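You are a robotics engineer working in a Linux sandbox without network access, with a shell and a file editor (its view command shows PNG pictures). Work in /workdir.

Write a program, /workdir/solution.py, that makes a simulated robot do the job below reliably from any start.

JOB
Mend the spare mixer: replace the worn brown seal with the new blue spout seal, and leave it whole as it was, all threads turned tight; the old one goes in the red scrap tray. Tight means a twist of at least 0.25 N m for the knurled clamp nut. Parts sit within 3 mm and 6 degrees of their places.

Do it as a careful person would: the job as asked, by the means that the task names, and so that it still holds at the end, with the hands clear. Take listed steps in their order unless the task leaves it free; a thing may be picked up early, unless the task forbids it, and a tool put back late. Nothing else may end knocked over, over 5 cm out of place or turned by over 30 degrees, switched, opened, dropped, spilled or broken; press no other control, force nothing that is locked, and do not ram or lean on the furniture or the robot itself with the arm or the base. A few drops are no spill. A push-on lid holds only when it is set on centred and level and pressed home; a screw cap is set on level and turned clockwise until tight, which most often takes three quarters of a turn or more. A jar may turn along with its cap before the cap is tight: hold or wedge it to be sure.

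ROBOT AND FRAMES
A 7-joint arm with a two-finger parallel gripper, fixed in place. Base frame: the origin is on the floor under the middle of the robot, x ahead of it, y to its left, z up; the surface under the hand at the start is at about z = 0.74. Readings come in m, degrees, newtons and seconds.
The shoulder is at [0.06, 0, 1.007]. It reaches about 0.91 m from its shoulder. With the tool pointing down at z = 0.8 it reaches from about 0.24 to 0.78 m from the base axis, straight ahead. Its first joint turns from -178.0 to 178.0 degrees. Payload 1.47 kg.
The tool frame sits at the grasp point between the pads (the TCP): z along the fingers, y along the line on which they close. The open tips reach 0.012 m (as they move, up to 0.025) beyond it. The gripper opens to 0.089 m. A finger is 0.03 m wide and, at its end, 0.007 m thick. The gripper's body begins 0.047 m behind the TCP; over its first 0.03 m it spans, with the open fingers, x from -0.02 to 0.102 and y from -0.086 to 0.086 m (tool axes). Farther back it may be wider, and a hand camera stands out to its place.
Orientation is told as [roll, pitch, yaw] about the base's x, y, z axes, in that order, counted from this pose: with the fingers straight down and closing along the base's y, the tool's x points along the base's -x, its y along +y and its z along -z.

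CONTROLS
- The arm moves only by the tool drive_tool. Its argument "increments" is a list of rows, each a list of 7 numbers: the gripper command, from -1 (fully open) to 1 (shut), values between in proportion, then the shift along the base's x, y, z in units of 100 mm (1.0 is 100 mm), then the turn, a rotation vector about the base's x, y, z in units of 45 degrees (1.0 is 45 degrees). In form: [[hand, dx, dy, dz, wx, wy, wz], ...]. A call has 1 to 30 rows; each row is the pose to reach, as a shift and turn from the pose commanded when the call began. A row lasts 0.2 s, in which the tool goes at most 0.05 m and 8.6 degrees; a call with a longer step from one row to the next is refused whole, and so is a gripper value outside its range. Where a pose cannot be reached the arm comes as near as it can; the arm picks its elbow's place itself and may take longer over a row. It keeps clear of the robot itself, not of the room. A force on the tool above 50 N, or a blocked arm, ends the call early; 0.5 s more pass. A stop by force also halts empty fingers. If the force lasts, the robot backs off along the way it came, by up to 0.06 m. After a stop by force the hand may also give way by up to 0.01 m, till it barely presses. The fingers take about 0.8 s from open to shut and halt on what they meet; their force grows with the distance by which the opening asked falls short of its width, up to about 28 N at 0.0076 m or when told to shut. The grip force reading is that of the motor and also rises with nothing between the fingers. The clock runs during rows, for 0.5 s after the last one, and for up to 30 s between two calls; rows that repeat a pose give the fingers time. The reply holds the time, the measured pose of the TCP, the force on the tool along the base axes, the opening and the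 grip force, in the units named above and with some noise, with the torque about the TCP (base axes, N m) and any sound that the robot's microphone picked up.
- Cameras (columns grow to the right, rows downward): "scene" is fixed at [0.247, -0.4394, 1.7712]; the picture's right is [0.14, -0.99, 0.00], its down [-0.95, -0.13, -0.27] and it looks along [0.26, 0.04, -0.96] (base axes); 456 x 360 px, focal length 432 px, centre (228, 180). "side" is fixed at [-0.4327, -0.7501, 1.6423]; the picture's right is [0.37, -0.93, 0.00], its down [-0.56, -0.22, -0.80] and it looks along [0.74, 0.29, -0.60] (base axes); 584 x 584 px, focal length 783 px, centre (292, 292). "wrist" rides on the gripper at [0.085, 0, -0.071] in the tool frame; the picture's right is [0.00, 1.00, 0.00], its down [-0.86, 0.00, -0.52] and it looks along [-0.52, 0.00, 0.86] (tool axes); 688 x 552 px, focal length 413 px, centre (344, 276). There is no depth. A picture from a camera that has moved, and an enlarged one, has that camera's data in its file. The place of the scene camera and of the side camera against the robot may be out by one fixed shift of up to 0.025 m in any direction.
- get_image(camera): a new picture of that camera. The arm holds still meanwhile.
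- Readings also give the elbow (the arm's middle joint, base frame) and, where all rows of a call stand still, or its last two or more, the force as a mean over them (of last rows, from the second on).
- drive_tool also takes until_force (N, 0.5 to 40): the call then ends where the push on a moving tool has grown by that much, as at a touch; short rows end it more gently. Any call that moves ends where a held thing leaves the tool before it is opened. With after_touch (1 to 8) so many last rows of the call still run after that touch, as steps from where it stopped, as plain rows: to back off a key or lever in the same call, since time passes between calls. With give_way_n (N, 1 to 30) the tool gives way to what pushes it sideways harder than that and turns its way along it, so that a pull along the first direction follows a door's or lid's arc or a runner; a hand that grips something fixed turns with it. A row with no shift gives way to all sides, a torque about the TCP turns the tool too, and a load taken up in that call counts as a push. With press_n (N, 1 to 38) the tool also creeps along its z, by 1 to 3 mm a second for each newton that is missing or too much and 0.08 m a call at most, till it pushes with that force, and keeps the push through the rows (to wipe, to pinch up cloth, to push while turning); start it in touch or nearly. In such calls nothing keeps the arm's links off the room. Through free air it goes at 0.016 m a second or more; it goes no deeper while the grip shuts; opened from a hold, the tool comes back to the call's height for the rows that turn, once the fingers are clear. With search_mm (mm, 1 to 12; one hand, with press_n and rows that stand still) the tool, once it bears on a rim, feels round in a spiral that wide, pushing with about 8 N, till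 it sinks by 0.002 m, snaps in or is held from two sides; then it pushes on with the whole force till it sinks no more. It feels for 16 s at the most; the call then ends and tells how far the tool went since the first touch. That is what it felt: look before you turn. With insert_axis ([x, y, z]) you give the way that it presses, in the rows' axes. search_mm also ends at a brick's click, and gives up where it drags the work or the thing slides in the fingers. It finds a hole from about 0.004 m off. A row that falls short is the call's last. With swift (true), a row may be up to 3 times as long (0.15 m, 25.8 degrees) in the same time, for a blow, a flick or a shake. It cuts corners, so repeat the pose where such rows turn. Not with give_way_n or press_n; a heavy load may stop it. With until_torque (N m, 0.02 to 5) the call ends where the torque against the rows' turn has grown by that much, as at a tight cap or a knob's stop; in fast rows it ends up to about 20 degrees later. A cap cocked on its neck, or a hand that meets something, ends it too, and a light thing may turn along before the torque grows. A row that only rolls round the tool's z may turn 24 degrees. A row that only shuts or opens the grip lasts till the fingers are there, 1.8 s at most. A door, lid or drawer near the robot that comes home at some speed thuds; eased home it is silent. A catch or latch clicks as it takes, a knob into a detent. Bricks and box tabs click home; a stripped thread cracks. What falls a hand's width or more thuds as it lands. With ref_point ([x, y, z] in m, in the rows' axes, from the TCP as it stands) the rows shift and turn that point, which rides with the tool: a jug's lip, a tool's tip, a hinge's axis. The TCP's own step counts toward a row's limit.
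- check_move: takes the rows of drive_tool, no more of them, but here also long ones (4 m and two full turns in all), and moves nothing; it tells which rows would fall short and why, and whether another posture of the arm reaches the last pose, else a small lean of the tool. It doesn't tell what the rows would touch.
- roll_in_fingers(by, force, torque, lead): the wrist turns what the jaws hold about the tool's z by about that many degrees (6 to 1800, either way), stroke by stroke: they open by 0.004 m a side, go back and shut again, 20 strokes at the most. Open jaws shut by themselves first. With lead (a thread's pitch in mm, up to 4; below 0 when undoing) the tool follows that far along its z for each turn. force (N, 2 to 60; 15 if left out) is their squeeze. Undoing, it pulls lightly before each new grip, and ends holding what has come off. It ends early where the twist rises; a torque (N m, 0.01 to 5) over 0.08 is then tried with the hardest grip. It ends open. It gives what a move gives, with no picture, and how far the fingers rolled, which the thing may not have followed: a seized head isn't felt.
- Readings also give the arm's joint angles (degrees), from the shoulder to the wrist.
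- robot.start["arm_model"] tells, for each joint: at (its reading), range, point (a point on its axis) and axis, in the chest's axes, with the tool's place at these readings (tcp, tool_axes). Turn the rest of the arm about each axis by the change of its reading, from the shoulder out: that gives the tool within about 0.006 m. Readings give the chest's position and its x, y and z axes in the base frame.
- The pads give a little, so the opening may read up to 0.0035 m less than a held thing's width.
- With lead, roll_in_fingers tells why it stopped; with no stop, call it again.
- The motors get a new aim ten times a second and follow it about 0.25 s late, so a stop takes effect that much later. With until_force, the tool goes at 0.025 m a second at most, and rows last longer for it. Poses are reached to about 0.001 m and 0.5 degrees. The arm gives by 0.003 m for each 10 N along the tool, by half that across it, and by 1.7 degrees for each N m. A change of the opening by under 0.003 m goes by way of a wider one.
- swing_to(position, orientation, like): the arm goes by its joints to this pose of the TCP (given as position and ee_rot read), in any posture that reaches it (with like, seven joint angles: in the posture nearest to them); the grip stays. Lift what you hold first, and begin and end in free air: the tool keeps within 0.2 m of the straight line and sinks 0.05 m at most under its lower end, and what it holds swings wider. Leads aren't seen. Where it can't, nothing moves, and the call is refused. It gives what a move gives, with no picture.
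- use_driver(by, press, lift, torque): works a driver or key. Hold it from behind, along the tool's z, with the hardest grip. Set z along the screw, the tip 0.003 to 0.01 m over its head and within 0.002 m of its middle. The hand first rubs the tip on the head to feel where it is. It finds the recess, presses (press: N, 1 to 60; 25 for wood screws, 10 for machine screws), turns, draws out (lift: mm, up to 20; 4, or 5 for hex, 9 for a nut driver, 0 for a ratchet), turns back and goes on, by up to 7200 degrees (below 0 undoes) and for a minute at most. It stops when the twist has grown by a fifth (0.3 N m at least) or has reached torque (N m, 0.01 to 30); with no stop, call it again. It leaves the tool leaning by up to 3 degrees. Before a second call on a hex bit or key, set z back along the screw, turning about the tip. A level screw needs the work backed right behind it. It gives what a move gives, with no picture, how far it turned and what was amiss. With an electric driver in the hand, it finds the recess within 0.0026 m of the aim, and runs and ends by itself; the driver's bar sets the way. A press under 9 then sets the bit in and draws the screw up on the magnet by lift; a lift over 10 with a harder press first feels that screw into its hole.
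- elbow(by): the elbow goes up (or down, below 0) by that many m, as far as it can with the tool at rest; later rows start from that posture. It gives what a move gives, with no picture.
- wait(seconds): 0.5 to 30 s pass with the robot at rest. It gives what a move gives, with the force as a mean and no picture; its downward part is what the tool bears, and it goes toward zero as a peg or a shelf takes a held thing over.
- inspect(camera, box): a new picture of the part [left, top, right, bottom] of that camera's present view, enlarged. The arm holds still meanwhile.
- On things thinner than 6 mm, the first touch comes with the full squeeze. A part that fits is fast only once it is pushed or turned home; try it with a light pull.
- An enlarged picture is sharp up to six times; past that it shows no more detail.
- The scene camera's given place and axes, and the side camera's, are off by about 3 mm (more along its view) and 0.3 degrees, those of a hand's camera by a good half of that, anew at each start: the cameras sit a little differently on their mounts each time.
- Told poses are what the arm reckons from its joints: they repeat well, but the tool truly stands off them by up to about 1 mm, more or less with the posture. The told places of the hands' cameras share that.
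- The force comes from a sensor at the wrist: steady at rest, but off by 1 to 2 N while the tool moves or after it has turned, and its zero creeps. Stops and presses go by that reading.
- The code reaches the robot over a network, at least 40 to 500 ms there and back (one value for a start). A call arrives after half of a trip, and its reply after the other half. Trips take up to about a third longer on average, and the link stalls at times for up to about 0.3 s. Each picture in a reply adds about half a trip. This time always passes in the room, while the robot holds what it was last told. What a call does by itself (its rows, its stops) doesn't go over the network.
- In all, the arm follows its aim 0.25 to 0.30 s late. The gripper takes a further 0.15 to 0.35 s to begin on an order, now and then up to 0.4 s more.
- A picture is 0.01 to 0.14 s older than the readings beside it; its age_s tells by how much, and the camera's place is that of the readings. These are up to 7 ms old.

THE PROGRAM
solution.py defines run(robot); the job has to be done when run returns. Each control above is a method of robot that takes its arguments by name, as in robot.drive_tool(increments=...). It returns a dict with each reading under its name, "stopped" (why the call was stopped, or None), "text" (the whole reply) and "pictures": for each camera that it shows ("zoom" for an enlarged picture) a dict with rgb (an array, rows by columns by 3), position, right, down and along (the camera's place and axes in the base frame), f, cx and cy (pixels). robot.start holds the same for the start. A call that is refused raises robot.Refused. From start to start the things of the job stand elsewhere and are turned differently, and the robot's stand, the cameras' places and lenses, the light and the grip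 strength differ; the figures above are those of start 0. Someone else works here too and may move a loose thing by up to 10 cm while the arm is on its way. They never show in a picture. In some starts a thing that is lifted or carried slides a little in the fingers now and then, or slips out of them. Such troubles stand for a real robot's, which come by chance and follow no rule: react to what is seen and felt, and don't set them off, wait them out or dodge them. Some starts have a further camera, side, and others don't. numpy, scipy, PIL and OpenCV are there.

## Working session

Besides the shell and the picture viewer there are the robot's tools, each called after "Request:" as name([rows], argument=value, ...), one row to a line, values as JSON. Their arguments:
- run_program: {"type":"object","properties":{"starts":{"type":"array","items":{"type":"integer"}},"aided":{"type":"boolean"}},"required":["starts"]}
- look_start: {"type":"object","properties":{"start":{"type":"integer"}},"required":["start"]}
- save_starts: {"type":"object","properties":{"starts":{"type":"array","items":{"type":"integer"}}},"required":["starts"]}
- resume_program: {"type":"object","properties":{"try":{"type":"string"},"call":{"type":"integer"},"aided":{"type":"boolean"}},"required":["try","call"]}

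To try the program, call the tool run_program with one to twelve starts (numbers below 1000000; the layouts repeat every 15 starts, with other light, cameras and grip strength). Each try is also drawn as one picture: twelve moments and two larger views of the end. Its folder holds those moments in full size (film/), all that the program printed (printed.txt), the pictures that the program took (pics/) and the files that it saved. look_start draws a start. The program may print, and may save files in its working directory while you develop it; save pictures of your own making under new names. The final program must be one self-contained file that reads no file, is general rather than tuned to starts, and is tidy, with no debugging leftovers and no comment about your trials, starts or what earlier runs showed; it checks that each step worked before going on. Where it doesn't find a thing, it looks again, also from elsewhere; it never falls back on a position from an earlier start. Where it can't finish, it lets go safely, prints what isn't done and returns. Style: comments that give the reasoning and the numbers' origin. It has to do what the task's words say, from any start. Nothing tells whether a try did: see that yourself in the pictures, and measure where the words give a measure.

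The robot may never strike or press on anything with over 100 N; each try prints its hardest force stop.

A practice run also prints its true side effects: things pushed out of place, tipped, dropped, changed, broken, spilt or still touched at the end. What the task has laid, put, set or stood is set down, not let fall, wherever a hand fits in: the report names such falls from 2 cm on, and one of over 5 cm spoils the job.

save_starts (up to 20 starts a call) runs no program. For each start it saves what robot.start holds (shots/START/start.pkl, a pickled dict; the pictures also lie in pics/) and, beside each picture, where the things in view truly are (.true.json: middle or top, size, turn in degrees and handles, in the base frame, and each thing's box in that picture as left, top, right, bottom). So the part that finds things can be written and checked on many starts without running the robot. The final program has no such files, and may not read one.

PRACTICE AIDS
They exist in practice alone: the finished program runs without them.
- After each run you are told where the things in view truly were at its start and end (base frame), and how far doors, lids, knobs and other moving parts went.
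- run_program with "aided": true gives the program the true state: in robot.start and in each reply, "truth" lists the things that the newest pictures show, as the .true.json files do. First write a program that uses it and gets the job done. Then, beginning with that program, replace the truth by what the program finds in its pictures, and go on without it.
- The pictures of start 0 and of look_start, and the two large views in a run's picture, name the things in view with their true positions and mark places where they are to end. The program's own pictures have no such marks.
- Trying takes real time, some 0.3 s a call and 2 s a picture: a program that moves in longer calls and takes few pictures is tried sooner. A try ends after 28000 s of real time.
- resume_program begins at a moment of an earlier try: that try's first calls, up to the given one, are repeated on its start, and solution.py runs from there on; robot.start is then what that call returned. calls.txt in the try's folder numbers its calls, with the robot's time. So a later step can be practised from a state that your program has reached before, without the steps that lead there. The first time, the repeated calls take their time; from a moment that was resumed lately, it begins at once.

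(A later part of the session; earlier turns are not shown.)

```bash
cd /workdir && ls && cat mk.sh && cat src/dev.py && wc -l src/*.py
```

```text
a.txt
base.py
ctx.sh
e1.py
e2.py
e3.py
ed.py
fake.py
ik.py
inh.sh
lg.sh
mk.sh
mont.py
nat.py
odd.py
pics
runs
shots
sol_v4.py
solution.py
src
src_v1
src_v2
src_v3
st.py
start0
summ.py
t_bare.py
t_bias.py
t_cal.py
t_ch.py
t_fall.py
t_far.py
t_hand.py
t_lever.py
t_mix.py
t_mov.py
t_onmix.py
t_plan.py
t_post.py
t_sp.py
t_sp2.py
t_sp3.py
t_tab.py
t_tune.py
t_x.py
t_y.py
u.py
v.py
cat src/[0-9]*.py src/dev.py src/devrun.py "$@" > solution.py && python3 -c "
import solution; solution.mixer_parts()" && python3 -m pyflakes solution.py 2>/dev/null | head
import pickle, time as _time, os
class Spy:
    """dev only: logs calls, saves pictures with truth"""
    def __init__(s,robot):
        s._r=robot; s.start=robot.start; s.Refused=robot.Refused; s.n=0; s.tag=''; s.last=robot.start; s.log=open('log.txt','w'); s.T={}; s.extra=dict
        s.upd(robot.start)
    def upd(s,r):
        for t in r.get('truth',[]) or []: s.T[t['name']]=t
    def say(s,*a):
        s.log.write('    '+' '.join(str(x) for x in a)+'\n'); s.log.flush()
    def __getattr__(s,name):
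        f=getattr(s._r,name)
        def call(**kw):
            import sys
            if _time.time()-_T0>60*LIMIT: s.say('TIMEOUT'); raise SystemError('dev time limit')
            fr=sys._getframe(1); st=[]
            while fr and len(st)<7: st.append(fr.f_code.co_name); fr=fr.f_back
            st=[x for x in st if x not in('drive','follow','<genexpr>','run','<module>','_run_code','_run_module_as_main','<lambda>','w','move','transfer')][:3]
            try: r=f(**kw)
            except s.Refused as e:
                s.say('REFUSED',name,e); raise
            s.n+=1; s.upd(r)
            if 'position' in r: s.last=r
            if name in('get_image','inspect'):
                for k,p in r['pictures'].items():
                    p=dict(p); p['rgb']=cv2.imencode('.png',p['rgb'])[1]
                    pickle.dump(dict(tag=s.tag,cam=kw['camera'],pic=p,at=[*s.last['position'],*s.last['ee_rot']],gap=s.last['finger_gap'],truth=r.get('truth'),T=dict(s.T),**s.extra()),open(f'p{s.n:03d}_{s.tag}.pkl','wb'))
                s.log.write(f'{s.n} {name} {s.tag}\n')
            elif 'position' in r:
                known=('time','position','ee_rot','force','moment','finger_gap','finger_force','joint angles','elbow','joints allow','chest','mean force','stops so far')
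                extra=[l.replace("the force on the tool changed by as much as was asked; the commanded pose now lies on the row's line, as far along as the tool got",'touch') for l in r['text'].split('\n') if not l.startswith(known)]
                s.log.write(f"{s.n} {'<'.join(st)} t{r['time']} {r['position']} {r['ee_rot']} F{r.get('mean force',r['force'])} M{r['moment']} g{r['finger_gap']}/{r['finger_force']} J{[round(x) for x in r['joint angles'][1:]]} {extra or ''}\n".replace(', ',','))
            else: s.log.write(f"{s.n} {name} {r['text']!r}\n")
            s.log.flush()
            return r
        return call
    10 src/00_doc.py
   319 src/10_arm.py
   137 src/20_shapes.py
   189 src/30_vision.py
   174 src/35_things.py
   294 src/40_look.py
   191 src/50_hands.py
   335 src/60_job.py
    57 src/collect.py
    69 src/collect2.py
    37 src/dev.py
    53 src/devrun.py
    30 src/drops.py
    33 src/fumble.py
     8 src/t1.py
    14 src/t2.py
    19 src/t3.py
  1969 total
```

```bash
cd /workdir && cat src/00_doc.py src/10_arm.py src/50_hands.py
```

```text
"""Replace the spout seal of a mixer tap.

The seal sits at the foot of a post, under the spout, a slide ring, a clamp nut, a dome cover and the handle. These
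come off from the top down and are laid on the bare bench; the brown seal goes into the tray, the blue one onto the
post, and the parts go back in reverse order, the nut with its twist measured.

Things are found by fitting their outlines to the edges in the hand camera's pictures; the last millimetres of each
move are felt. Every loose part is looked for just before it is gripped, measured again in the fingers, and checked
on its seat. Units: metres, degrees and newtons, unless a comment says otherwise.
"""
import contextlib
import copy
import functools
import itertools
from typing import NamedTuple

import cv2
import numpy as np
from scipy import ndimage
from scipy.spatial import cKDTree
from scipy.spatial.distance import cdist
from scipy.spatial.transform import Rotation

UP = np.array([0.0, 0.0, 1.0])
SHOULDER = np.array([0.06, 0.0, 1.007])
OPEN = 0.089                                       # the gripper's widest opening


class Trouble(Exception):
    """A step did not work; the text says how."""


class OutOfReach(Trouble):
    """The arm cannot get there from its present posture."""


class Missing(Trouble):
    """A thing was looked for all over the bench in vain."""


# ---------------------------------------------------------------- geometry

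def wrap(degrees):
    return (degrees + 180.0) % 360.0 - 180.0


def bearing(v):
    return float(np.degrees(np.arctan2(v[1], v[0])))


def toward(degrees):
    return np.array([np.cos(np.radians(degrees)), np.sin(np.radians(degrees)), 0.0])


def outward(p):
    """Bearing of a point from the shoulder."""
    return bearing(p[:2] - SHOULDER[:2])


def apart(p, q):
    """Level distance between points."""
    return np.hypot(p[..., 0] - q[0], p[..., 1] - q[1])


def stretch(p):
    return apart(p, SHOULDER)


def at_height(p, z):
    return np.array([p[0], p[1], z])


def frame(origin=(0, 0, 0), yaw=0.0, pitch=0.0, roll=0.0):
    """A placement, as a 4 x 4 matrix."""
    place = np.eye(4)
    place[:3, :3] = Rotation.from_euler("xyz", [roll, pitch, yaw], degrees=True).as_matrix()
    place[:3, 3] = origin
    return place


def carried(place, points):
    return np.asarray(points) @ place[:3, :3].T + place[:3, 3]


def local(place, points):
    return (np.asarray(points) - place[:3, 3]) @ place[:3, :3]


def tilt(place):
    return float(np.degrees(np.arccos(np.clip(place[2, 2], -1, 1))))


def righting(up):
    """The shortest turn that makes a direction point straight up."""
    turn = np.eye(4)
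    axis = np.cross(up, UP)
    turn[:3, :3] = Rotation.from_rotvec(axis / np.sinc(np.arccos(np.clip(up[2], -0.999, 1)) / np.pi)).as_matrix()
    return turn


def pose(p, heading, lean=0.0, roll=0.0):
    """A tool pose, [x, y, z, roll, pitch, yaw]: the camera lies toward `heading`, and the fingers lean that way."""
    return np.array([p[0], p[1], p[2], roll, lean, heading + 180.0])


def turn_of(q):
    return Rotation.from_euler("xyz", q[3:], degrees=True)


def angle_between(a, b):
    return float(np.degrees((turn_of(a) * turn_of(b).inv()).magnitude()))


def tool_frame(q):
    return frame(q[:3], q[5], q[4], q[3]) @ frame(pitch=180)


def pose_of(tool):
    m = tool @ frame(pitch=180)
    angles = np.arctan2([m[2, 1], -m[2, 0], m[1, 0]], [m[2, 2], np.hypot(m[0, 0], m[1, 0]), m[0, 0]])
    return np.concatenate([tool[:3, 3], np.degrees(angles)])


def shifted(q, d):
    return np.concatenate([q[:3] + d, q[3:]])


def raised_to(q, z):
    return shifted(q, UP * (z - q[2]))


def overreach(q):
    """How much too far out a pose lies. By the arm's model, the wrist is 0.247 m behind the TCP and 0.076 m off the
    tool's axis, and it gets 0.65 m from the shoulder; a centimetre of that is kept in hand."""
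    x, y, z = local(tool_frame(q), SHOULDER)
    return max(np.hypot(np.hypot(x, y) - 0.076, z + 0.247) - 0.64, 0)


def drawn_in(q):
    """The pose, moved toward the shoulder till the arm reaches it."""
    while overreach(q) and stretch(q) > 0.3:
        q = shifted(q, -0.004 * toward(outward(q)))
    return q


def upright(q):
    """The pose with the fingers straight down."""
    return drawn_in(np.array([*q[:3], 0.0, 0.0, q[5]]))


def swivel(q):
    """How far the camera is turned from the outward side; the last joint turns by about as much."""
    return wrap(q[5] - 180.0 - outward(q))


def unwound(q):
    """The last joint is mid-range with the camera outward; yaws counted from there never cross its stop."""
    return np.array([*q[:5], outward(q) + 180.0 + swivel(q)])


def between(a, b, step=0.035):
    """The poses that lead from a to b, `step` metres and 7.5 degrees apart at most (a row may turn 8.6)."""
    a, b = unwound(a), unwound(b)
    n = int(max(np.linalg.norm((b - a)[:3]) / step, np.abs((b - a)[3:]).sum() / 7.5)) + 1
    return [a + (b - a) * (i + 1) / n for i in range(n)]


def way_out(q, steepest):
    """A direction in which the open fingers slide off what is between them: the steepest, or else their own."""
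    _, across, along = tool_frame(q)[:3, :3].T
    way = UP - across * across[2] if steepest else along
    return way / way[2]


def strain(q):
    """How awkward a pose is. The last joint should keep off its stop, and a leaning hand should point outward,
    which keeps the wrist over the clear side of the bench."""
    fingers, out = tool_frame(q)[:2, 2], toward(outward(q))[:2]
    sideways = fingers - out * max(fingers @ out, 0)
    return max(abs(swivel(q)) - 140, 0) / 10 + 3 * sideways @ sideways + 1000 * overreach(q)


def tip(gap):
    """How far the fingertips reach beyond the TCP at this opening (the linkage swings them forward)."""
    return float(np.interp(gap, [0.0, 0.02, 0.04, 0.05, 0.06, 0.07, OPEN],
                           [0.025, 0.0253, 0.024, 0.0228, 0.021, 0.0187, 0.012]))


# ---------------------------------------------------------------- the arm

class Arm:
    """Drives the tool and keeps track of the commanded pose, from which every row counts."""

    def __init__(self, robot):
        self.robot = robot
        self.hand = -1.0
        self.note(robot.start)
        self.aim = self.at.copy()

    def note(self, reply):
        self.reply = reply
        self.at = np.array([*reply["position"], *reply["ee_rot"]], float)
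        self.force = np.array(reply.get("mean force", reply["force"]), float)
        self.moment, self.gap = np.array(reply["moment"], float), reply["finger_gap"]

    def rows(self, poses):
        """A rotation vector flips at half a turn; it is lengthened there instead, to go on the same way round."""
        back, turn, rows = turn_of(self.aim).inv(), np.zeros(3), []
        for q in poses:
            short = (turn_of(q) * back).as_rotvec(degrees=True)
            long = short * (1 - 360 / max(np.linalg.norm(short), 1e-9))
            turn = short if np.linalg.norm(short - turn) <= np.linalg.norm(long - turn) else long
            rows.append([self.hand, *((q - self.aim)[:3] / 0.1), *(turn / 45)])
        return np.array(rows).tolist()

    def settle(self):
        """Stand by till the arm is at rest; with the wrist nearly straight it creeps on for a second or two."""
        for _ in range(8):
            before = self.at
            self.note(self.robot.wait(seconds=0.5))
            if np.linalg.norm((self.at - before)[:3]) < 0.0004 and angle_between(self.at, before) < 0.3:
                break

    def take_aim(self):
        """After a stop the robot aims at the pose it had just then; the arm overshoots and comes back to it."""
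        self.settle()
        self.aim = self.at.copy()

    def off_aim(self, distance, angle):
        return np.linalg.norm((self.at - self.aim)[:3]) > distance or angle_between(self.at, self.aim) > angle

    def drive(self, poses, **stops):
        """Through these poses, a row each; gives the reason if a call was stopped."""
        for i in range(0, len(poses), 30):
            start, batch = self.aim, poses[i:i + 30]
            self.note(self.robot.drive_tool(increments=self.rows(batch), **stops))
            self.aim, text, stopped = batch[-1].copy(), self.reply["text"], self.reply["stopped"]
            way = (self.aim - start)[:3]
            if stopped and "row's line" in text and way @ way > 0 and angle_between(start, self.aim) < 1:
                self.aim[:3] = start[:3] + way * ((self.at - start)[:3] @ way) / (way @ way)
            elif stopped or "out of reach" in text:
                self.take_aim()
            if "out of reach" in text:
                raise OutOfReach("a pose was out of reach")
            if "left the tool" in text:
                raise Trouble("it slipped out of the fingers")
            if stopped:
                return stopped
        return None

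    def move(self, *goals, step=0.035, rest=0):
        """Straight legs through free air, which have to arrive; `rest` more rows let the arm catch up."""
        poses = [q for a, b in zip((self.aim, *goals), goals) for q in between(a, b, step)]
        if stopped := self.drive(poses + poses[-1:] * rest):
            raise Trouble(f"a move was stopped ({stopped})")
        if self.off_aim(0.008, 5):
            self.take_aim()
            raise OutOfReach("the arm did not arrive")

    def arrive(self, *goals):
        """Move and come to rest. Off by twice the arm's own error, the count of the commanded pose has gone wrong."""
        self.move(*goals, rest=2)
        self.settle()
        if self.off_aim(0.002, 1.5):
            self.aim = self.at.copy()
            self.move(goals[-1], rest=2)
            self.settle()

    def reaches(self, *goals):
        poses = [q for a, b in zip((self.aim, *goals), goals) for q in between(a, b)[::-6][::-1]]
        return "would fall short" not in self.robot.check_move(increments=self.rows(poses))["text"]

    def feel(self, way, force, step=0.003):
        """Creep along `way` till the push has grown by `force`; true at a touch. The stop comes about a row late."""
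        return self.drive(between(self.aim, shifted(self.aim, way), step), until_force=force)

    def wriggle(self):
        """Bearing on a rim, let the robot feel round for the way in."""
        self.note(self.robot.drive_tool(increments=self.rows([self.aim] * 3), press_n=8, search_mm=4))
        self.aim = self.at.copy()

    def load(self):
        """Force and torque at rest; a single torque reading scatters by 0.03 N m, so four are taken."""
        readings = []
        for _ in range(4):
            self.drive([self.aim])
            readings.append([self.force, self.moment])
        return np.mean(readings, 0)

    def spin(self, by, step, rise=0.0, **stops):
        """Turn about the upright tool's own axis, anticlockwise from above; true if stopped."""
        shares = np.linspace(0, 1, int(abs(by) / step) + 2)[1:]
        return self.drive([pose_of(tool_frame(self.aim) @ frame(-UP * rise * s, -by * s)) for s in shares], **stops)

    def ease(self):
        """Gripping something fixed, move the aim toward its middle; the arm gives by 0.15 mm for each newton."""
        across = tool_frame(self.aim)[:3, 1]
        self.drive([shifted(self.aim, 0.6 * across * (((self.at - self.aim)[:3] + 0.00015 * self.force) @ across))])

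    def roll(self, **how):
        """Roll what the fingers hold, stroke by stroke; gives the reason for the stop, if any."""
        self.note(self.robot.roll_in_fingers(**how))
        self.aim = self.at.copy()
        self.set_gap(self.gap)
        return self.reply["stopped"] or ""

    def set_gap(self, gap):
        """The opening for the rows to come."""
        self.hand = float(np.clip(1.0 - 2.0 * gap / OPEN, -1.0, 1.0))

    def grip(self, gap):
        self.set_gap(gap)
        self.drive([self.aim] * 3)

    def lift_elbow(self):
        """The elbow drifts sideways with time, which uses up the wrist's range: bring it back up."""
        if abs((np.array(self.reply["elbow"]) - self.at[:3]) @ toward(outward(self.at) + 90)) > 0.12:
            self.note(self.robot.elbow(by=0.3))

    def tangled(self):
        """Has the forearm rolled over although the hand hangs about upright?"""
        return angle_between(self.at, upright(self.at)) < 35 and abs(self.reply["joint angles"][4]) > 100

    def swing(self, goal):
        """Go by the joints into the plain posture: elbow up, in the vertical plane through the goal."""
        like = [outward(goal), 20.0, 0.0, 90.0, 0.0, 70.0 - goal[4], -swivel(goal)]
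        self.note(self.robot.swing_to(position=goal[:3].tolist(), orientation=wrap(goal[3:]).tolist(),
                                      like=[float(x) for x in like]))
        self.aim = goal.copy()


# ---------------------------------------------------------------- picking up and setting down

class Handling(Lookout):
    """Picks parts up however they lie, and lays them on the bare bench."""

    def __init__(self, robot):
        super().__init__(robot)
        self.width = OPEN                          # the opening at which the fingers hold what they reach for
        self.plain = False                         # the part is held as it has to be for the mixer
        self.blocked = []                          # grips on whose way the fingers met something
        self.spots = self.bare = None              # a grid on the bench, and how far each spot is from any edge
        self.berths = {}                           # the placement that is kept free for each part
        self.shunned = []                          # spots that turned out to have too little room

    def survey_bench(self):
        """Map the bare bench between the robot and the mixer. What comes off last gets the nearest berth, so that
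        no part is carried over another."""
        view = self.look_down(self.on_bench(0.06, 0.22), 0.45)
        self.near.insert(0, view)
        self.spots = self.on_bench(*np.mgrid[-0.25:0.38:0.004, 0.0:0.33:0.004])
        bare = view.shows(self.spots) & ~view.busy(self.spots)
        room = 0.004 * ndimage.distance_transform_edt(np.pad(bare, 1))[1:-1, 1:-1]
        patches, _ = ndimage.label(room > 0.02)
        self.bare = room * (patches == 1 + np.argmax(np.bincount(patches.ravel(), minlength=2)[1:]))
        for part in self.parts[4::-1]:
            self.berths[part] = self.berth(part, frame(yaw=self.heading + 180) @ part.rests[0])

    def berth(self, part, lying, tool=None):
        """The best place for a part that lies like that: with room for the fingers, for the hand's body beside what
        is tall, and then near the mixer and far from the bench's edge. The `tool` that brings it has to fit too."""
        def least(grid, offsets):
            cell = np.array([self.spots[1, 0], self.spots[0, 1]]) - self.spots[0, 0]
            return np.min([ndimage.shift(grid, -cell @ p / 0.004 ** 2, order=0) for p in offsets], 0)

        there, kept = self.around(part)[::7], [*self.berths.items(), (self.spout, self.on_axis(self.spout.seat))]
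        taken = np.vstack([there] + [p.points(at)[::7] for p, at in kept if p is not part])
        room = self.bare
        for points, keep in ((taken, 0.015), (taken[taken[:, 2] > TABLE + 0.06], 0.08)):
            room = np.minimum(room, cKDTree(points[:, :2]).query(self.spots[..., :2])[0] - keep)
        spine = carried(lying, np.outer(np.arange(0, part.hull[:, 0].max() - 0.018, 0.012), [1, 0, 0]))
        room = least(room, spine)
        free = (room > 0.035) & (stretch(self.spots) > 0.33) & (stretch(self.spots) < 0.64)
        if tool is not None:
            hand = carried(tool, hand_corners(self.width).reshape(-1, 3))
            free &= least(self.bare, hand[hand[:, 2] < hand[:, 2].min() + 0.025]) > 0
        u, v, _ = local(self.mixer.place, self.spots[free] + spine.mean(0)).T
        merit = np.minimum(room[free], 0.055) - 0.02 * np.abs(u) - 0.08 * np.abs(v)
        merit -= 0.02 * sum(apart(self.spots[free], spot) < 0.05 for spot in self.shunned)
        for spot in self.spots[free][np.argsort(-merit)[::9]]:
            if tool is None or hand_room(frame(spot) @ tool, self.width + PLAY, there) > 0.008:
                return frame(spot) @ lying
        raise Trouble(f"there is no room on the bench for the {part.name}")

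    def gripping(self):
        return abs(self.arm.gap - self.width) < 0.004          # the pads give by up to 3.5 mm

    def check_grip(self):
        if not self.gripping():
            raise Trouble("it is not in the fingers")

    def usual_heading(self, part, place):
        return outward(place[:3, 3]) if part.lean else self.heading

    def facing(self, part, place, hold):
        """The tool's pose for that hold on a part at `place`; a round part is turned to suit the arm."""
        q = pose_of(place @ hold)
        turn = self.usual_heading(part, place) + 180.0 - q[5]
        return pose_of(place @ frame(yaw=turn * part.round) @ hold)

    def carrying(self, place):
        """The tool's pose that brings the held part to a place."""
        return self.facing(self.held, place, np.linalg.inv(self.in_hand))

    def choose_hold(self, part, view, clear, lifts):
        """The hold with room for the fingers, by what is known to lie round the part and what the view shows.
        Failing a plain one, that from which the part can be set down most nearly the right way up. The hand has
        to pass the mixer, down to `clear` over the hold and on from there, and the arm has to manage the `lifts`,
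        the moves that take the part away."""
        floor, others = part.floor(part.place), self.around(part)
        others = others[(apart(others, part.middle()) < 0.12 + 2 * (others[:, 2] - TABLE)) & (others[:, 2] > floor)]
        own, fixed = part.points(), others[inside(self.built(part), others)]

        def cost(hold):
            tool, gap = part.place @ hold.tool, hold.width + PLAY
            if tilt(tool) < 128:
                return np.inf
            lows = carried(tool, hand_corners(hold.width))[..., 2].min(1)
            if lows[0] < floor - (0.004 if hold.plain else 0.001) or lows[1:].min() < TABLE + 0.008:
                return np.inf
            q, feet = pose_of(tool), carried(tool, finger_ends(gap))
            room = 2 * hand_room(tool, hold.width, others) - 0.002
            for on_way in (frame(way_out(q, hold.plain) * z) @ tool for z in (0, 0.03, 0.07)):
                room = min(room, hand_room(on_way, gap, others), 2 * hand_room(on_way, gap, own))
            crowded = 3 * view.busy(feet)[feet[..., 2] < feet[..., 2].min() + 0.008].mean() * (floor < TABLE + 0.03)
            tried = sum(apart(q, b) < 0.015 and angle_between(q, b) < 25 for b in self.blocked)
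            if hold.plain:
                detour = abs(wrap(q[5] - 180 - self.usual_heading(part, tool))) / 180 * part.round
            else:
                miss = part.landing(np.linalg.inv(hold.tool), hold.width)[1]
                detour = 2.5 + miss / 12 + 30 * hold.off_centre + (180 - tilt(tool)) / 90
            awkward = max(strain(q), strain(pose_of(lifts[-1] @ tool)))
            return 1000 * max(0.005 - room, 0) + crowded + 2 * tried + awkward + detour

        def passes(hold):
            tool = part.place @ hold.tool
            out = way_out(pose_of(tool), hold.plain)
            return all(hand_room(frame(UP * z + (out - UP) * min(z, clear)) @ tool, hold.width + PLAY, fixed) > 0.001
                       for z in np.arange(0, STEM_TOP, 0.012))

        costs = sorted(((cost(hold), hold) for hold in part.holds()), key=lambda pair: pair[0])
        for hold in itertools.islice((hold for c, hold in costs if c < 50 and passes(hold)), 20):
            goal, *away = (pose_of(move @ part.place @ hold.tool) for move in (frame(), *lifts))
            if self.arm.reaches(*self.route(shifted(goal, way_out(goal, hold.plain) * clear)), goal, *away):
                return hold
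        raise OutOfReach("the hand cannot get at it")

    def reach_for(self, hold, goal, clear, floor=False):
        """Bring the open fingers round something from `clear` above it. With `floor`, feel for what it lies on."""
        arm, gap, out, self.width = self.arm, hold.width + PLAY, way_out(goal, hold.plain), hold.width
        lengthen = (tip(hold.width) - tip(gap)) * -tool_frame(goal)[2, 2]      # the tips go on down as they close
        arm.set_gap(gap)
        self.go(shifted(goal, out * clear))
        if arm.feel(-out * (clear + (lengthen + 0.002) * floor), 4.0):
            short = arm.at[2] - goal[2]
            if short > 0.004:
                self.blocked.append(goal)
                raise Trouble("the fingers met something on the way down")
            goal = shifted(goal, out * max(short + lengthen - 0.0005, 0))
        arm.move(goal, rest=1)

    def close_on(self, part, hold):
        self.arm.grip(self.width - SQUEEZE)
        self.check_grip()
        self.held, self.in_hand, self.plain = part, np.linalg.inv(hold.tool), hold.plain
        part.mounted, part.lost_at, self.blocked = False, None, []

    def lift(self, *goals):
        """Slowly, and with no more pull than a snap fit needs."""
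        arm = self.arm
        if arm.drive([q for a, b in zip((arm.aim, *goals), goals) for q in between(a, b, 0.005)], until_force=25):
            raise Trouble("it is caught on something")
        self.check_grip()

    def let_go(self, rise):
        part, self.held = self.held, None
        part.place = tool_frame(self.arm.at) @ self.in_hand
        self.arm.grip(self.width + PLAY - 0.004)
        self.arm.move(shifted(self.arm.aim, way_out(self.arm.aim, self.plain) * rise), step=0.015)

    def plan_landing(self, where):
        """The tool's pose in which the held part touches down, and how far it is from upright then. `where` gives
        its place for the way it lies. Where a leaning hand has no room, a steeper one is tried."""
        part = self.held
        spot = where(frame(yaw=self.heading + 180) @ part.rests[0])[:3, 3]

        def cost(turn):
            q = pose_of(frame(spot, turn) @ tool)
            amiss = q[5] - self.usual_heading(part, frame(spot)) if part.round else turn - self.heading
            return strain(q) + abs(wrap(amiss - 180)) / 360

        for most in (55, 45, 30, 15):
            tool, miss = part.landing(self.in_hand, self.width, most)
            for turn in sorted(self.heading + np.arange(0, 360, 10), key=cost)[:27]:
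                with contextlib.suppress(Trouble):
                    turned = frame(yaw=turn) @ tool
                    goal = pose_of(where(turned @ self.in_hand, turned) @ np.linalg.inv(self.in_hand))
                    if (hand_room(tool_frame(goal), self.width + PLAY, self.around(part, self.tray)) > 0.005
                            and self.arm.reaches(*self.route(goal))):
                        return goal, miss
        raise OutOfReach("there is no way to set it down")

    def set_down(self, where):
        arm, part = self.arm, self.held
        self.go(shifted(self.plan_landing(where)[0], UP * 0.075))
        self.check_grip()
        seen = self.look_in_hand()
        goal, miss = self.plan_landing(where)      # anew, since it may have slid on the way
        self.go(shifted(goal, UP * 0.072))
        arm.feel(-UP * 0.088, 3.0)
        self.check_grip()
        if seen and arm.at[2] > goal[2] + 0.012:
            self.shunned.append((tool_frame(goal) @ self.in_hand)[:3, 3])
            raise Trouble("something was in the way under it")
        self.let_go(0.04)
        if miss > 15 or not seen:                  # let go askew, it topples to one side or the other
            part.lost_at, part.place = part.middle(), None

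    def park(self, part):
        self.set_down(functools.partial(self.berth, part))
```

```bash
cd /workdir && cat src/60_job.py
```

```text
# ---------------------------------------------------------------- the repair

class Repair(Handling):
    """Takes the mixer apart from the top down, changes the seal and builds it up again."""

    def __init__(self, robot):
        super().__init__(robot)
        self.troubles = (Trouble, robot.Refused)
        self.stem = None                           # the cartridge's placement once the nut is tight
        self.aside = False                         # the spout has been swivelled out of the way

    # ------------------------------------------------------------ taking parts

    def lifts_off_stem(self, part):
        """The moves that take a part off over the stem. Askew, it could hook the loose cartridge: level it first.
        Tipped more than half way, it only leans on the stem and comes straight up."""
        if tilt(part.place) > 45:
            return [frame(UP * 0.045)]
        level = righting(part.place[:3, 2]) @ part.place
        level[:3, 3] = at_height(self.mixer.place[:3, 3], part.place[2, 3] + 0.0005 * tilt(part.place))
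        levelling = level @ np.linalg.inv(part.place)
        return [levelling, frame(UP * max(TABLE + STEM_TOP + 0.012 - level[2, 3], 0.005)) @ levelling]

    def pick(self, part, view):
        arm = self.arm
        height = part.place[2, 3] - TABLE
        threaded = height > 0.06 and apart(part.place[:3, 3], self.mixer.place[:3, 3]) < 0.025
        guided = threaded and height < part.entry - 0.003 and tilt(part.place) < 12
        if guided:                                 # the mixer holds it level and on its axis
            height = part.seat if height < part.seat + 0.006 else height
            part.place = frame(self.on_axis(height)[:3, 3], bearing(part.place[:, 0]))
        lifts = self.lifts_off_stem(part) if threaded else [frame(UP * 0.02)]
        tall = np.ptp(carried(part.place, part.hull[part.hull[:, 0] < 0.1])[:, 2])
        clear = max(tall, (STEM_TOP - height) * threaded) + 0.008
        if not threaded and self.under_spout(part):
            self.swivel_spout(150 * self.near_side())
        hold = part.hold if guided else self.choose_hold(part, view, clear, lifts)
        if not hold.plain and tilt(part.place) < 15:
            self.shunned.append(part.place[:3, 3])
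        goal = self.facing(part, part.place, hold.tool) if guided else pose_of(part.place @ hold.tool)
        self.reach_for(hold, goal, clear, floor=not threaded)
        if part is self.nut and guided:
            self.unscrew()
        self.close_on(part, hold)
        self.lift(*(pose_of(move @ tool_frame(arm.aim)) for move in lifts))

    # ------------------------------------------------------------ the nut

    def stroke(self, by, **stops):
        """Take a new grip on the nut and turn it, following the thread; true if stopped. A stroke of up to
        270 degrees, half to either side of the last joint's middle, keeps off that joint's stops."""
        arm = self.arm
        arm.grip(self.width + 0.010)
        arm.spin(-by / 2 - swivel(arm.aim), 23)
        arm.grip(self.width - SQUEEZE)
        self.check_grip()
        arm.ease()
        stopped = arm.spin(by, 15, PITCH * by / 360, **stops)
        arm.ease()
        return stopped

    def unscrew(self):
        """Half a turn more than the thread has, then a light pull to see that the nut is free."""
        for strokes in range(1, 13):
            self.stroke(270)
            if 0.75 * strokes >= THREAD_TURNS + 0.5 and not self.arm.feel(UP * 0.006, 8.0):
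                return
        raise Trouble("it does not come off its thread")

    def tighten(self):
        """Turn the nut in short strokes till the wrist feels the twist; a weak grip settles for less."""
        arm = self.arm
        tight = any("torque asked" in arm.roll(by=400, torque=twist, lead=1000 * PITCH)
                    for twist in (TWIST, TWIST, TWIST, 0.33, 0.33))
        arm.move(shifted(arm.aim, UP * 0.05))
        if not tight:
            raise Trouble("the clamp nut did not get tight")

    def screw_home(self):
        """Long strokes till just short of the seat; the last part with the twist watched."""
        nut, self.held = self.nut, None
        nut.place = self.on_axis(nut.seat + PITCH * THREAD_TURNS)
        self.arm.grip(self.width + 0.010)
        self.arm.move(self.facing(nut, nut.place, nut.hold.tool))
        any(self.stroke(-270, until_torque=0.2) for _ in range(5))
        self.tighten()

    # ------------------------------------------------------------ putting parts on

    def post_in(self, view):
        """The mixer's placement by the top of its post."""
        post, score = fit(view, POST, self.mixer.place, freedom([1.5, 1.5, 1], [0, 0, 0]),
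                          cover=placed(CARTRIDGE, self.mixer.place))
        return frame(at_height(post[:3, 3], TABLE), self.heading + 180) if score > SEEN else self.mixer.place

    def sight_post(self):
        """With the post bare, fix its axis from the posture in which the parts go back on."""
        self.over_mixer(0.195)
        self.set_mixer(self.post_in(self.look(self.on_axis(POST_TOP)[:3, 3], 0.035)))

    def sight_stem(self):
        """The cartridge has play in the post and turns a little with the nut: see where its square stem ended."""
        self.over_mixer(0.195)
        view = self.look(self.on_axis(STEM_TOP - 0.008)[:3, 3], 0.025)
        stem, score = fit(view, CARTRIDGE[1:], self.mixer.place, freedom([0.7, 0.7, 0], [0, 0, 3]))
        self.stem = stem if score > SEEN else self.mixer.place

    def lower(self, part, goal, depth):
        """Feel the held part down to `goal`; over the last `depth` it has about half a millimetre of play.
        Where a ring bears on the post's rim, the torque tells on which side, and it has to go that way. The two
        caps bear all round, so these feel for their way. True if it got there."""
        arm, hanging = self.arm, self.arm.load()
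        cap = part in (self.dome, self.handle)
        push = 12.0 if cap else 6.0                # a cap snaps on at about 5 N
        stages = [(depth + 0.003, 3.0, 0.003), (depth - 0.004, 2.5, 0.0007), (-0.001 * push, push, 0.002)]
        near = goal[2] + min(0.005 if part.lean else 0.003, depth - 0.003)     # a seal is held 3 mm up the pads
        for _ in range(5):
            for height, force, step in stages:
                way = goal[2] + height - arm.aim[2]
                if way < 0 and arm.feel(UP * way, force, step):
                    break
            if arm.at[2] < near:
                return True
            if cap:
                arm.wriggle()
                if arm.at[2] < near:
                    continue
            else:
                arm.drive([shifted(arm.aim, -UP * 0.001)])
            foot, wanted = ((tool_frame(q) @ self.in_hand)[:3, 3] for q in (arm.aim, goal))
            force, torque = arm.load() - hanging
            on_rim = not cap and arm.at[2] > goal[2] + depth - 0.003
            side = toward(bearing(torque - np.cross(foot - arm.aim[:3], force)) + 90) * on_rim
            back = shifted(goal, foot - wanted + UP * 0.004)
            arm.move(back, shifted(back, 0.0007 * side + 0.00015 * at_height(force, 0)), rest=1)
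        return False

    def put_on(self, part):
        """Lower the held part over the stem and the post, upright and on the axis, till it is at its seat."""
        arm = self.arm
        height = part.seat + PITCH * THREAD_TURNS * (part is self.nut)
        above = STEM_TOP + 0.012 - height
        seat = self.stem @ frame(UP * height) if part is self.handle else self.on_axis(height)
        self.go(shifted(self.carrying(seat), UP * (above + 0.012)))
        for _ in range(3):
            self.check_grip()
            view = self.look_in_hand()
            if not view or angle_between(self.carrying(seat), self.facing(part, seat, part.hold.tool)) > 12:
                raise Trouble("it sits askew in the fingers")
            if part.lean:                          # the arm's error changes with its posture: see the post anew
                seat = self.post_in(view) @ frame(UP * height)
            goal = self.carrying(seat)
            arm.move(shifted(goal, UP * above), rest=1)
            if self.lower(part, goal, part.entry - height):
                break
            self.lift(raised_to(arm.aim, goal[2] + above + 0.005))
        else:
            raise Trouble("it does not go down to its seat")
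        self.check_grip()
        part.lost_at = seat[:3, 3]                 # until it has been seen on its seat
        if part is self.nut:
            self.screw_home()
        else:
            self.let_go(above)
        self.check_seat(part)
        part.mounted, part.place, part.lost_at = True, self.on_axis(part.seat), None

    def seen_on_seat(self, part):
        """How the part sits, counted from its seat. The camera rides over the lever or the tube's end."""
        self.over_mixer(0.22, 180 * (not part.round), 0.075 * (part is self.spout))
        seat = self.on_axis(part.seat)
        free = freedom([1, 1, 3], [2, 2, 3 * (not part.round)])
        place, score = fit(self.look(), part.shape, seat, free, cover=self.built(part))
        if score < SEEN:
            raise Trouble(f"the {part.name} is not to be seen on its seat")
        return np.linalg.inv(seat) @ place

    def check_seat(self, part):
        """Within the 3 mm and 6 degrees that the job allows."""
        off = self.seen_on_seat(part)
        if np.linalg.norm(off[:3, 3]) > 0.003 or tilt(off) > 6 or abs(bearing(off[:, 0])) > 6:
            raise Trouble(f"the {part.name} does not sit right")

    # ------------------------------------------------------------ swivelling the spout

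    def under_spout(self, part):
        """The hand's body needs 7 cm beside the tube to get down to the bench."""
        tube = carried(self.mixer.place, np.outer(np.arange(0.06, 0.17, 0.02), [1, 0, 0]))
        return self.spout.mounted and not self.aside and apart(tube, part.place[:3, 3]).min() < 0.07

    def swivel_spout(self, turn):
        """Bring the spout to `turn` degrees from its place. The fingers lead its tube loosely, so that nothing binds,
        and then close on it, which centres it. That could ease the tightened nut, so its twist is tried again."""
        arm, spout, nut = self.arm, self.spout, self.nut
        seat, tool = self.on_axis(spout.seat), tool_frame(pose([0.11, 0, 0.057], 180))
        now = bearing(local(seat, carried(spout.place, [1, 0, 0])))
        way = [pose_of(seat @ frame(yaw=yaw) @ tool) for yaw in np.linspace(now, turn, int(abs(turn - now) / 5) + 1)]
        self.reach_for(spout.hold, way[0], 0.04)
        arm.grip(self.width + 0.004)
        stopped = arm.drive(way[1:], until_force=15)
        spout.place, self.aside = seat @ frame(yaw=arm.aim[5] - 180 - self.heading), bool(turn or stopped)
        if stopped:
            raise Trouble("the spout does not swivel")
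        arm.grip(self.width - SQUEEZE)
        self.check_grip()
        arm.grip(self.width + PLAY)
        if not turn and self.new.mounted and nut.mounted and not self.dome.mounted:
            self.reach_for(nut.hold, self.facing(nut, nut.place, nut.hold.tool), 0.055)
            self.tighten()

    def straighten_spout(self):
        """Tightening the nut drags the spout round a little."""
        if abs(bearing(self.seen_on_seat(self.spout)[:, 0])) > 1.2:            # 1.5 mm at the spout's middle
            self.swivel_spout(0)

    # ------------------------------------------------------------ the old seal

    def scrap(self, part):
        self.find(self.tray)
        self.set_down(lambda lying, *_: frame(at_height(self.tray.place[:3, 3], TABLE + 0.004)) @ lying)
        part.lost_at = self.tray.middle()          # until it has been seen in the tray
        if not self.in_tray(part):
            raise Trouble("it is not in the tray")

    def in_tray(self, part):
        """Does it lie on the tray's floor, flat or leaning on a wall, rather than on the rim or outside?"""
        place, _ = best_of(self.search(self.find(self.tray), part, self.tray.middle(), 0.04))
        if (place is None or part.floor(place) > TABLE + 0.015
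                or np.abs(local(self.tray.place, part.middle(place))).max() > 0.04):
            return False
        part.place, part.lost_at = place, None
        return True

    # ------------------------------------------------------------ the whole

    def recover(self, part, trouble):
        """Get the hand free after a failed step. A part that it still holds will be laid down and gripped anew."""
        arm, self.plain = self.arm, False
        with contextlib.suppress(Trouble):         # a slip may be told only now
            arm.drive([arm.aim] * 3)
        if self.held and self.gripping():
            foot = (tool_frame(arm.aim) @ self.in_hand)[:3, 3]
            threaded = apart(foot, self.mixer.place[:3, 3]) < 0.025
            with contextlib.suppress(Trouble):
                self.lift(shifted(arm.aim, UP * max(0.01, (TABLE + STEM_TOP + 0.015 - foot[2]) * threaded)))
                return
        if self.held or part.mounted and not isinstance(trouble, OutOfReach):
            self.held, part.mounted, part.lost_at = None, False, part.middle() if part.mounted else arm.at[:3]
        if part.lost_at is not None:
            part.place = None
        arm.grip(max(self.width + PLAY, arm.gap))
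        arm.move(shifted(arm.aim, way_out(arm.aim, False) * 0.03), step=0.01)
        arm.move(raised_to(arm.aim, max(arm.aim[2], TABLE + 0.24)))

    def transfer(self, part, put):
        """Pick the part up and put it somewhere. After a slip it is found again; from an odd hold it is first laid
        down, each time nearer the right way up."""
        searches = 0
        for _ in range(14):
            try:
                if part is self.old and part.lost_at is not None and self.in_tray(part):
                    return
                if not self.held:
                    self.pick(part, None if part.mounted else self.find(part))
                if self.plain and not self.aside:
                    return put(part)
                self.park(part)
                if self.aside:
                    self.swivel_spout(0)
            except self.troubles as trouble:
                print(f"{part.name}: {trouble}")
                searches += isinstance(trouble, Missing)
                if searches == 3:
                    raise
                with contextlib.suppress(*self.troubles):
                    self.recover(part, trouble)
                if isinstance(trouble, OutOfReach):
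                    with contextlib.suppress(*self.troubles):
                        self.untangle()
        raise Trouble("it failed time after time")

    def prepare(self):
        """Nothing is taken apart unless the new seal, the tray and room for the parts are there."""
        self.find_mixer()
        self.look_around()
        for thing in (self.new, self.tray):
            if thing.place is None:
                self.find(thing)
        self.survey_bench()

    def withdraw(self):
        """End with the hand empty and well above everything."""
        arm = self.arm
        with contextlib.suppress(*self.troubles):
            if self.held:
                self.park(self.held)
        with contextlib.suppress(*self.troubles):
            if self.held:                          # no berth to be had: set it down on whatever is below
                arm.feel(UP * (TABLE - arm.aim[2]), 3.0)
                self.let_go(0.04)
            arm.move(raised_to(arm.aim, max(arm.aim[2], TABLE + 0.30)))

    def run(self):
        def moving(part, verb, put):
            return f"{verb} the {part.name}", lambda: self.transfer(part, put)

        scrap, straighten = moving(self.old, "scrap", self.scrap), ("straighten the spout", self.straighten_spout)
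        steps = [("find the mixer, the blue seal and the tray", self.prepare),
                 *[moving(part, "take off", self.park) for part in self.parts[:5]],
                 ("measure the post", self.sight_post), scrap,
                 *[moving(part, "fit", self.put_on) for part in (self.new, self.spout, self.ring, self.nut)],
                 straighten, ("measure the stem", self.sight_stem),
                 *[moving(part, "fit", self.put_on) for part in (self.dome, self.handle)]]
        undone = []
        while steps:
            name, step = steps.pop(0)
            try:
                step()
            except self.troubles as trouble:
                print(f"Could not {name}: {trouble}.")
                undone.append((name, step))
                if undone[-1] not in (scrap, straighten):      # without these two the mixer can still be made whole
                    break
                self.withdraw()
        self.withdraw()
        if undone:
            print(f"Not done: {', '.join(name for name, _ in undone + steps)}.")
        else:
            print("The mixer is whole again with the blue seal; the brown one is in the tray.")


def run(robot):
    Repair(robot).run()
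```

```bash
cd /workdir && cat src/devrun.py src/t3.py src/t2.py src/drops.py; cat lg.sh ctx.sh ed.py
```

```text
_run=run
def run(robot):
    import functools, traceback, builtins
    robot=Spy(robot); G=globals(); J=[]
    NM={'handle':('mixer handle',[0.033,0,0.017]),'dome cover':('dome cover',[0,0,0.012]),'clamp nut':('knurled clamp nut',[0,0,0.0117]),'slide ring':('slide ring',[0,0,0.0025]),'spout':('swivel spout',[0.070,0,0.0315]),'brown seal':('worn brown seal',[0,0,0.003]),'blue seal':('blue spout seal',[0,0,0.003]),'scrap tray':('red scrap tray',[0,0,0.011])}
    r1=lambda x:'['+' '.join('%.1f'%v for v in x)+']'
    def err(th,place):
        n,c=NM[th.name]; t=robot.T.get(n)
        if place is None: return 'None true %s'%(t and (t['centre'],t['tilt']),)
        s='at %s tilt %.1f yaw %.1f'%(np.round(place[:3,3],4).tolist(),tilt(place),bearing(place[:,0])+90)
        if t: s+=' ERR %s truetilt %s yaw %s'%(r1((carried(place,c)-t['centre'])*1000),t['tilt'],t['yaw'])
        return s
    said=set()
    G['print']=lambda *a:(robot.say('PRINT',*a),a in said or 'on purpose' in a[0] or a[0].startswith('Not done') or builtins.print(*a),said.add(a))
    f0=G['fit']; sc=[0]
    def f(*a,**k):
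        r=f0(*a,**k); sc.append(r[1]); return r
    G['fit']=f
    def hook(name,after=None):
        if not hasattr(Repair,name): return
        m=getattr(Repair,name)
        def w(s,*a,**k):
            old=robot.tag; th=next((x for x in a if isinstance(x,Thing)),s.held)
            if name not in('search',): robot.tag=name.replace('_','')+('-'+th.name.split()[0] if th else '')
            if name=='transfer': robot.say('=====',th.name,a[1].__name__); robot.job=s; robot.phase=a[1].__name__
            n=len(sc); robot.extra=lambda:dict(mount=s.mount,white=s.white,mixer=s.mixer.place,in_hand=s.in_hand,held=s.held and s.held.name,places={p.name:(p.place,p.mounted,p.lost_at) for p in s.parts+[s.tray]})
            try: r=m(s,*a,**k)
            except Trouble: robot.say('  !',name,'scores',np.round(sorted(sc[n:])[::-1][:3],2)); raise
            finally: robot.tag=old
            if after: robot.say(name.upper(),th.name if th else '',after(s,th,r),'sc %.2f'%max(sc[n:]+[0]))
            return r
        setattr(Repair,name,w)
    def inh(s,th,r):
        D=th.hold.tool@s.in_hand; d=s.in_hand[:3,3]-np.linalg.inv(th.hold.tool)[:3,3]
        return 'd %s tip %s '%(r1(d*1000),r1(np.degrees(D[:2,2])))+err(th,tool_frame(s.arm.at)@s.in_hand).split('] ',1)[1]
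    mix=lambda s,th,r:'%s %s H %.1f mount %s'%(r,np.round(s.mixer.place[:2,3],4),s.heading,r1(s.mount*1000))
    hook('find_mixer');hook('survey_mixer',mix);hook('sight_post',mix);hook('sight_stem',lambda s,th,r:'%s yaw %.1f true %s'%(r1(local(s.mixer.place,s.stem[:3,3])*1000),bearing(s.stem[:,0])+90,robot.T.get('mixer cartridge',{}).get('yaw')));hook('survey_bench');hook('find');hook('transfer')
    hook('search',lambda s,th,r:err(th,best_of(r)[0])+' all '+' '.join('%.0f:%.2f'%(tilt(p),c) for p,c in r[:5]));hook('look_in_hand',inh);hook('seen_on_seat',lambda s,th,r:r1(r[:3,3]*1000)+' '+err(th,s.on_axis(th.seat)@r))
    hook('look_aslant',lambda s,th,r:err(th,r[0])+' best %.2f'%r[1]);hook('seek_on_mixer');hook('lower',lambda s,th,r:r)
    hook('choose_hold',lambda s,th,r:'plain %s w %s tool %s miss %.0f'%(r.plain,r.width,r1(pose_of(th.place@r[0])[3:]),th.landing(np.linalg.inv(r[0]),r.width)[1]))
    hook('set_down',lambda s,th,r:'tool %s uv %s miss %.0f'%(r1(s.arm.at[3:]),r1(local(s.mixer.place,s.arm.at[:3])[:2]*100),th.landing(s.in_hand,s.width)[1]))
    hook('swivel_spout',lambda s,th,r:' '.join('%s %s'%(k[:9],robot.T.get(k,{}).get('yaw')) for k in ('swivel spout','slide ring','knurled clamp nut','dome cover','mixer cartridge')))
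    o0=Arm.off_aim
    def off(a,d,an):
        r=o0(a,d,an)
        if d<0.005: robot.say('OFF',r1((a.at-a.aim)[:3]*1000),'%.1f'%angle_between(a.at,a.aim),r)
        return r
    Arm.off_aim=off
    if 'devsetup' in G: G['devsetup'](robot)
    t=_time.process_time()
    try: _run(robot)
    except Exception: robot.say('CRASH',traceback.format_exc()); raise
    robot.say('END cpu',round(_time.process_time()-t))
def devsetup(robot):
    """dev only: lets the spout fall round about the stem's top, and has it put back"""
    rng=np.random.default_rng(int(robot.start['pictures']['wrist']['rgb'].sum()))
    def park_spout(s,p):
        def drop(p):
            a=s.arm; z=rng.uniform(0.138,0.185); d=np.zeros(3)
            if z>0.17: d=toward(outward(a.aim)+180+rng.uniform(-80,80))*rng.uniform(0,0.06)
            foot=(tool_frame(a.aim)@s.in_hand)[:3,3]
            a.move(shifted(a.aim,d)); a.move(shifted(a.aim,UP*(TABLE+z-foot[2])),step=0.01)
            robot.say('DROP',p.name,np.round(local(s.mixer.place,(tool_frame(a.aim)@s.in_hand)[:3,3]),3))
            with contextlib.suppress(Trouble): a.grip(s.width+0.008)
            s.held=None; p.lost_at=a.at[:3]; p.place=None
            s.recover(p,Trouble())
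        s.sight_post()
        for _ in range(3):
            t0(s,p,drop); t0(s,p,s.put_on)
        raise Trouble('end of test')
    t0=Repair.transfer
    Repair.transfer=lambda s,p,put: park_spout(s,p) if p is s.spout else t0(s,p,put)
def devsetup(robot):
    """dev only: tips the parked spout or handle over again and again, and has it righted"""
    rng=np.random.default_rng(int(robot.start['pictures']['wrist']['rgb'].sum()))
    def sight_post(s):
        for part in (s.spout,s.spout,s.handle,s.spout,s.dome):
            def tip_over(p):
                a=s.arm; a.move(shifted(a.aim,UP*0.045)); q=a.aim.copy(); w=q.copy(); w[3]+=rng.choice([-1,1])*(40 if p is s.spout else 55); w[2]+=0.02*(p is not s.spout); a.move(w)
                robot.say('DROP',p.name,w[3])
                with contextlib.suppress(Trouble): a.grip(s.width+0.03)
                s.held=None; p.lost_at=a.at[:3]; p.place=None
                with contextlib.suppress(Trouble): a.move(shifted(a.aim,way_out(a.aim,False)*0.04))
            for put in (tip_over,s.park): s.transfer(part,put)
        raise Trouble('end of test')
    Repair.sight_post=sight_post
def devsetup(robot,P=0.5,WILD=0.3):
    """dev only: lets parts fall at random moments"""
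    rng=np.random.default_rng(int(abs(robot.start['joint angles'][0])*10+robot.start['pictures']['wrist']['rgb'].sum()))
    d0=Arm.drive; st=dict(key=None,left=None)
    def drive(a,poses,**k):
        j=robot.__dict__.get('job')
        if j and j.held:
            key=(j.held.name,robot.phase)
            if key!=st['key']: st.update(key=key,left=rng.uniform(0.02,0.38) if rng.random()<P else None)
            if st['left'] is not None:
                L=np.cumsum([np.linalg.norm((p-q)[:3]) for p,q in zip([a.aim]+poses,poses)])
                if L[-1]>st['left']:
                    i=int(np.searchsorted(L,st['left'])); st['left']=None
                    if d0(a,poses[:i+1],**k): return True
                    foot=(tool_frame(a.aim)@j.in_hand)[:3,3]; r=apart(foot,j.mixer.place[:3,3]); q=a.aim.copy(); wild=[0,0]
                    if (r>0.09 and foot[2]>0.83 or foot[2]>0.925) and rng.random()<WILD:
                        m=35 if r>0.09 else 12; wild=rng.uniform(-m,m,2); 
                        if j.held is j.spout or j.held.lean: wild[1]*=0.3
                        w=q.copy(); w[3:5]+=wild; d0(a,between(a.aim,w))
                    robot.say('DROP',j.held.name,np.round(local(j.mixer.place,foot),3),np.round(wild))
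                    h=a.hand; a.set_gap(j.width+0.02)
                    for hh in (a.hand,h):
                        a.hand=hh
                        try: d0(a,[a.aim]*4)
                        except Trouble: pass
                    if np.any(wild): d0(a,between(a.aim,q))
                    raise Trouble('dropped on purpose')
                st['left']-=L[-1]
        return d0(a,poses,**k)
    Arm.drive=drive
# usage: lg.sh run pattern
for d in runs/$1; do echo "## $d"; grep -E "$2" $d/log.txt | sed -E 's/^    //; s/ at \[[^]]*\]//; s/truetilt/tt/; s/LOOK_IN_HAND/LIH/; s/SEEN_ON_SEAT/SEAT/; s/ t[0-9.]+ \[/ [/; s/stopped in row//' | cut -c1-${3:-150}; done
# usage: ctx.sh run pattern before after [width]: the log round the first match
grep -vE 'load<|settle<|OFF.*False' runs/$1/log.txt | grep -m1 -B$3 -A$4 -E "$2" | sed -E 's/^    //; s/ M\[[^]]*\]//; s/ t[0-9.]+ \[/ [/; s/stopped in row//; s/truetilt/tt/' | awk '{k=$2} k=="check_move"&&p==k{n++;if(n>1)next} k!=p{n=0} {p=k;print}' | cut -c1-${5:-200}
def sub(f,*pairs):
    s=open(f).read()
    for a,b in zip(pairs[::2],pairs[1::2]):
        assert s.count(a)==1,(s.count(a),a)
        s=s.replace(a,b)
    open(f,'w').write(s)
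def span(f,a,b,new):
    s=open(f).read(); assert s.count(a)==1,(s.count(a),a); i=s.index(a); j=s.index(b,i+len(a)) if b else len(s)
    open(f,'w').write(s[:i]+new+s[j:])
A,S,V,T,L,H,J=['src/'+x+'.py' for x in '10_arm 20_shapes 30_vision 35_things 40_look 50_hands 60_job'.split()]
```

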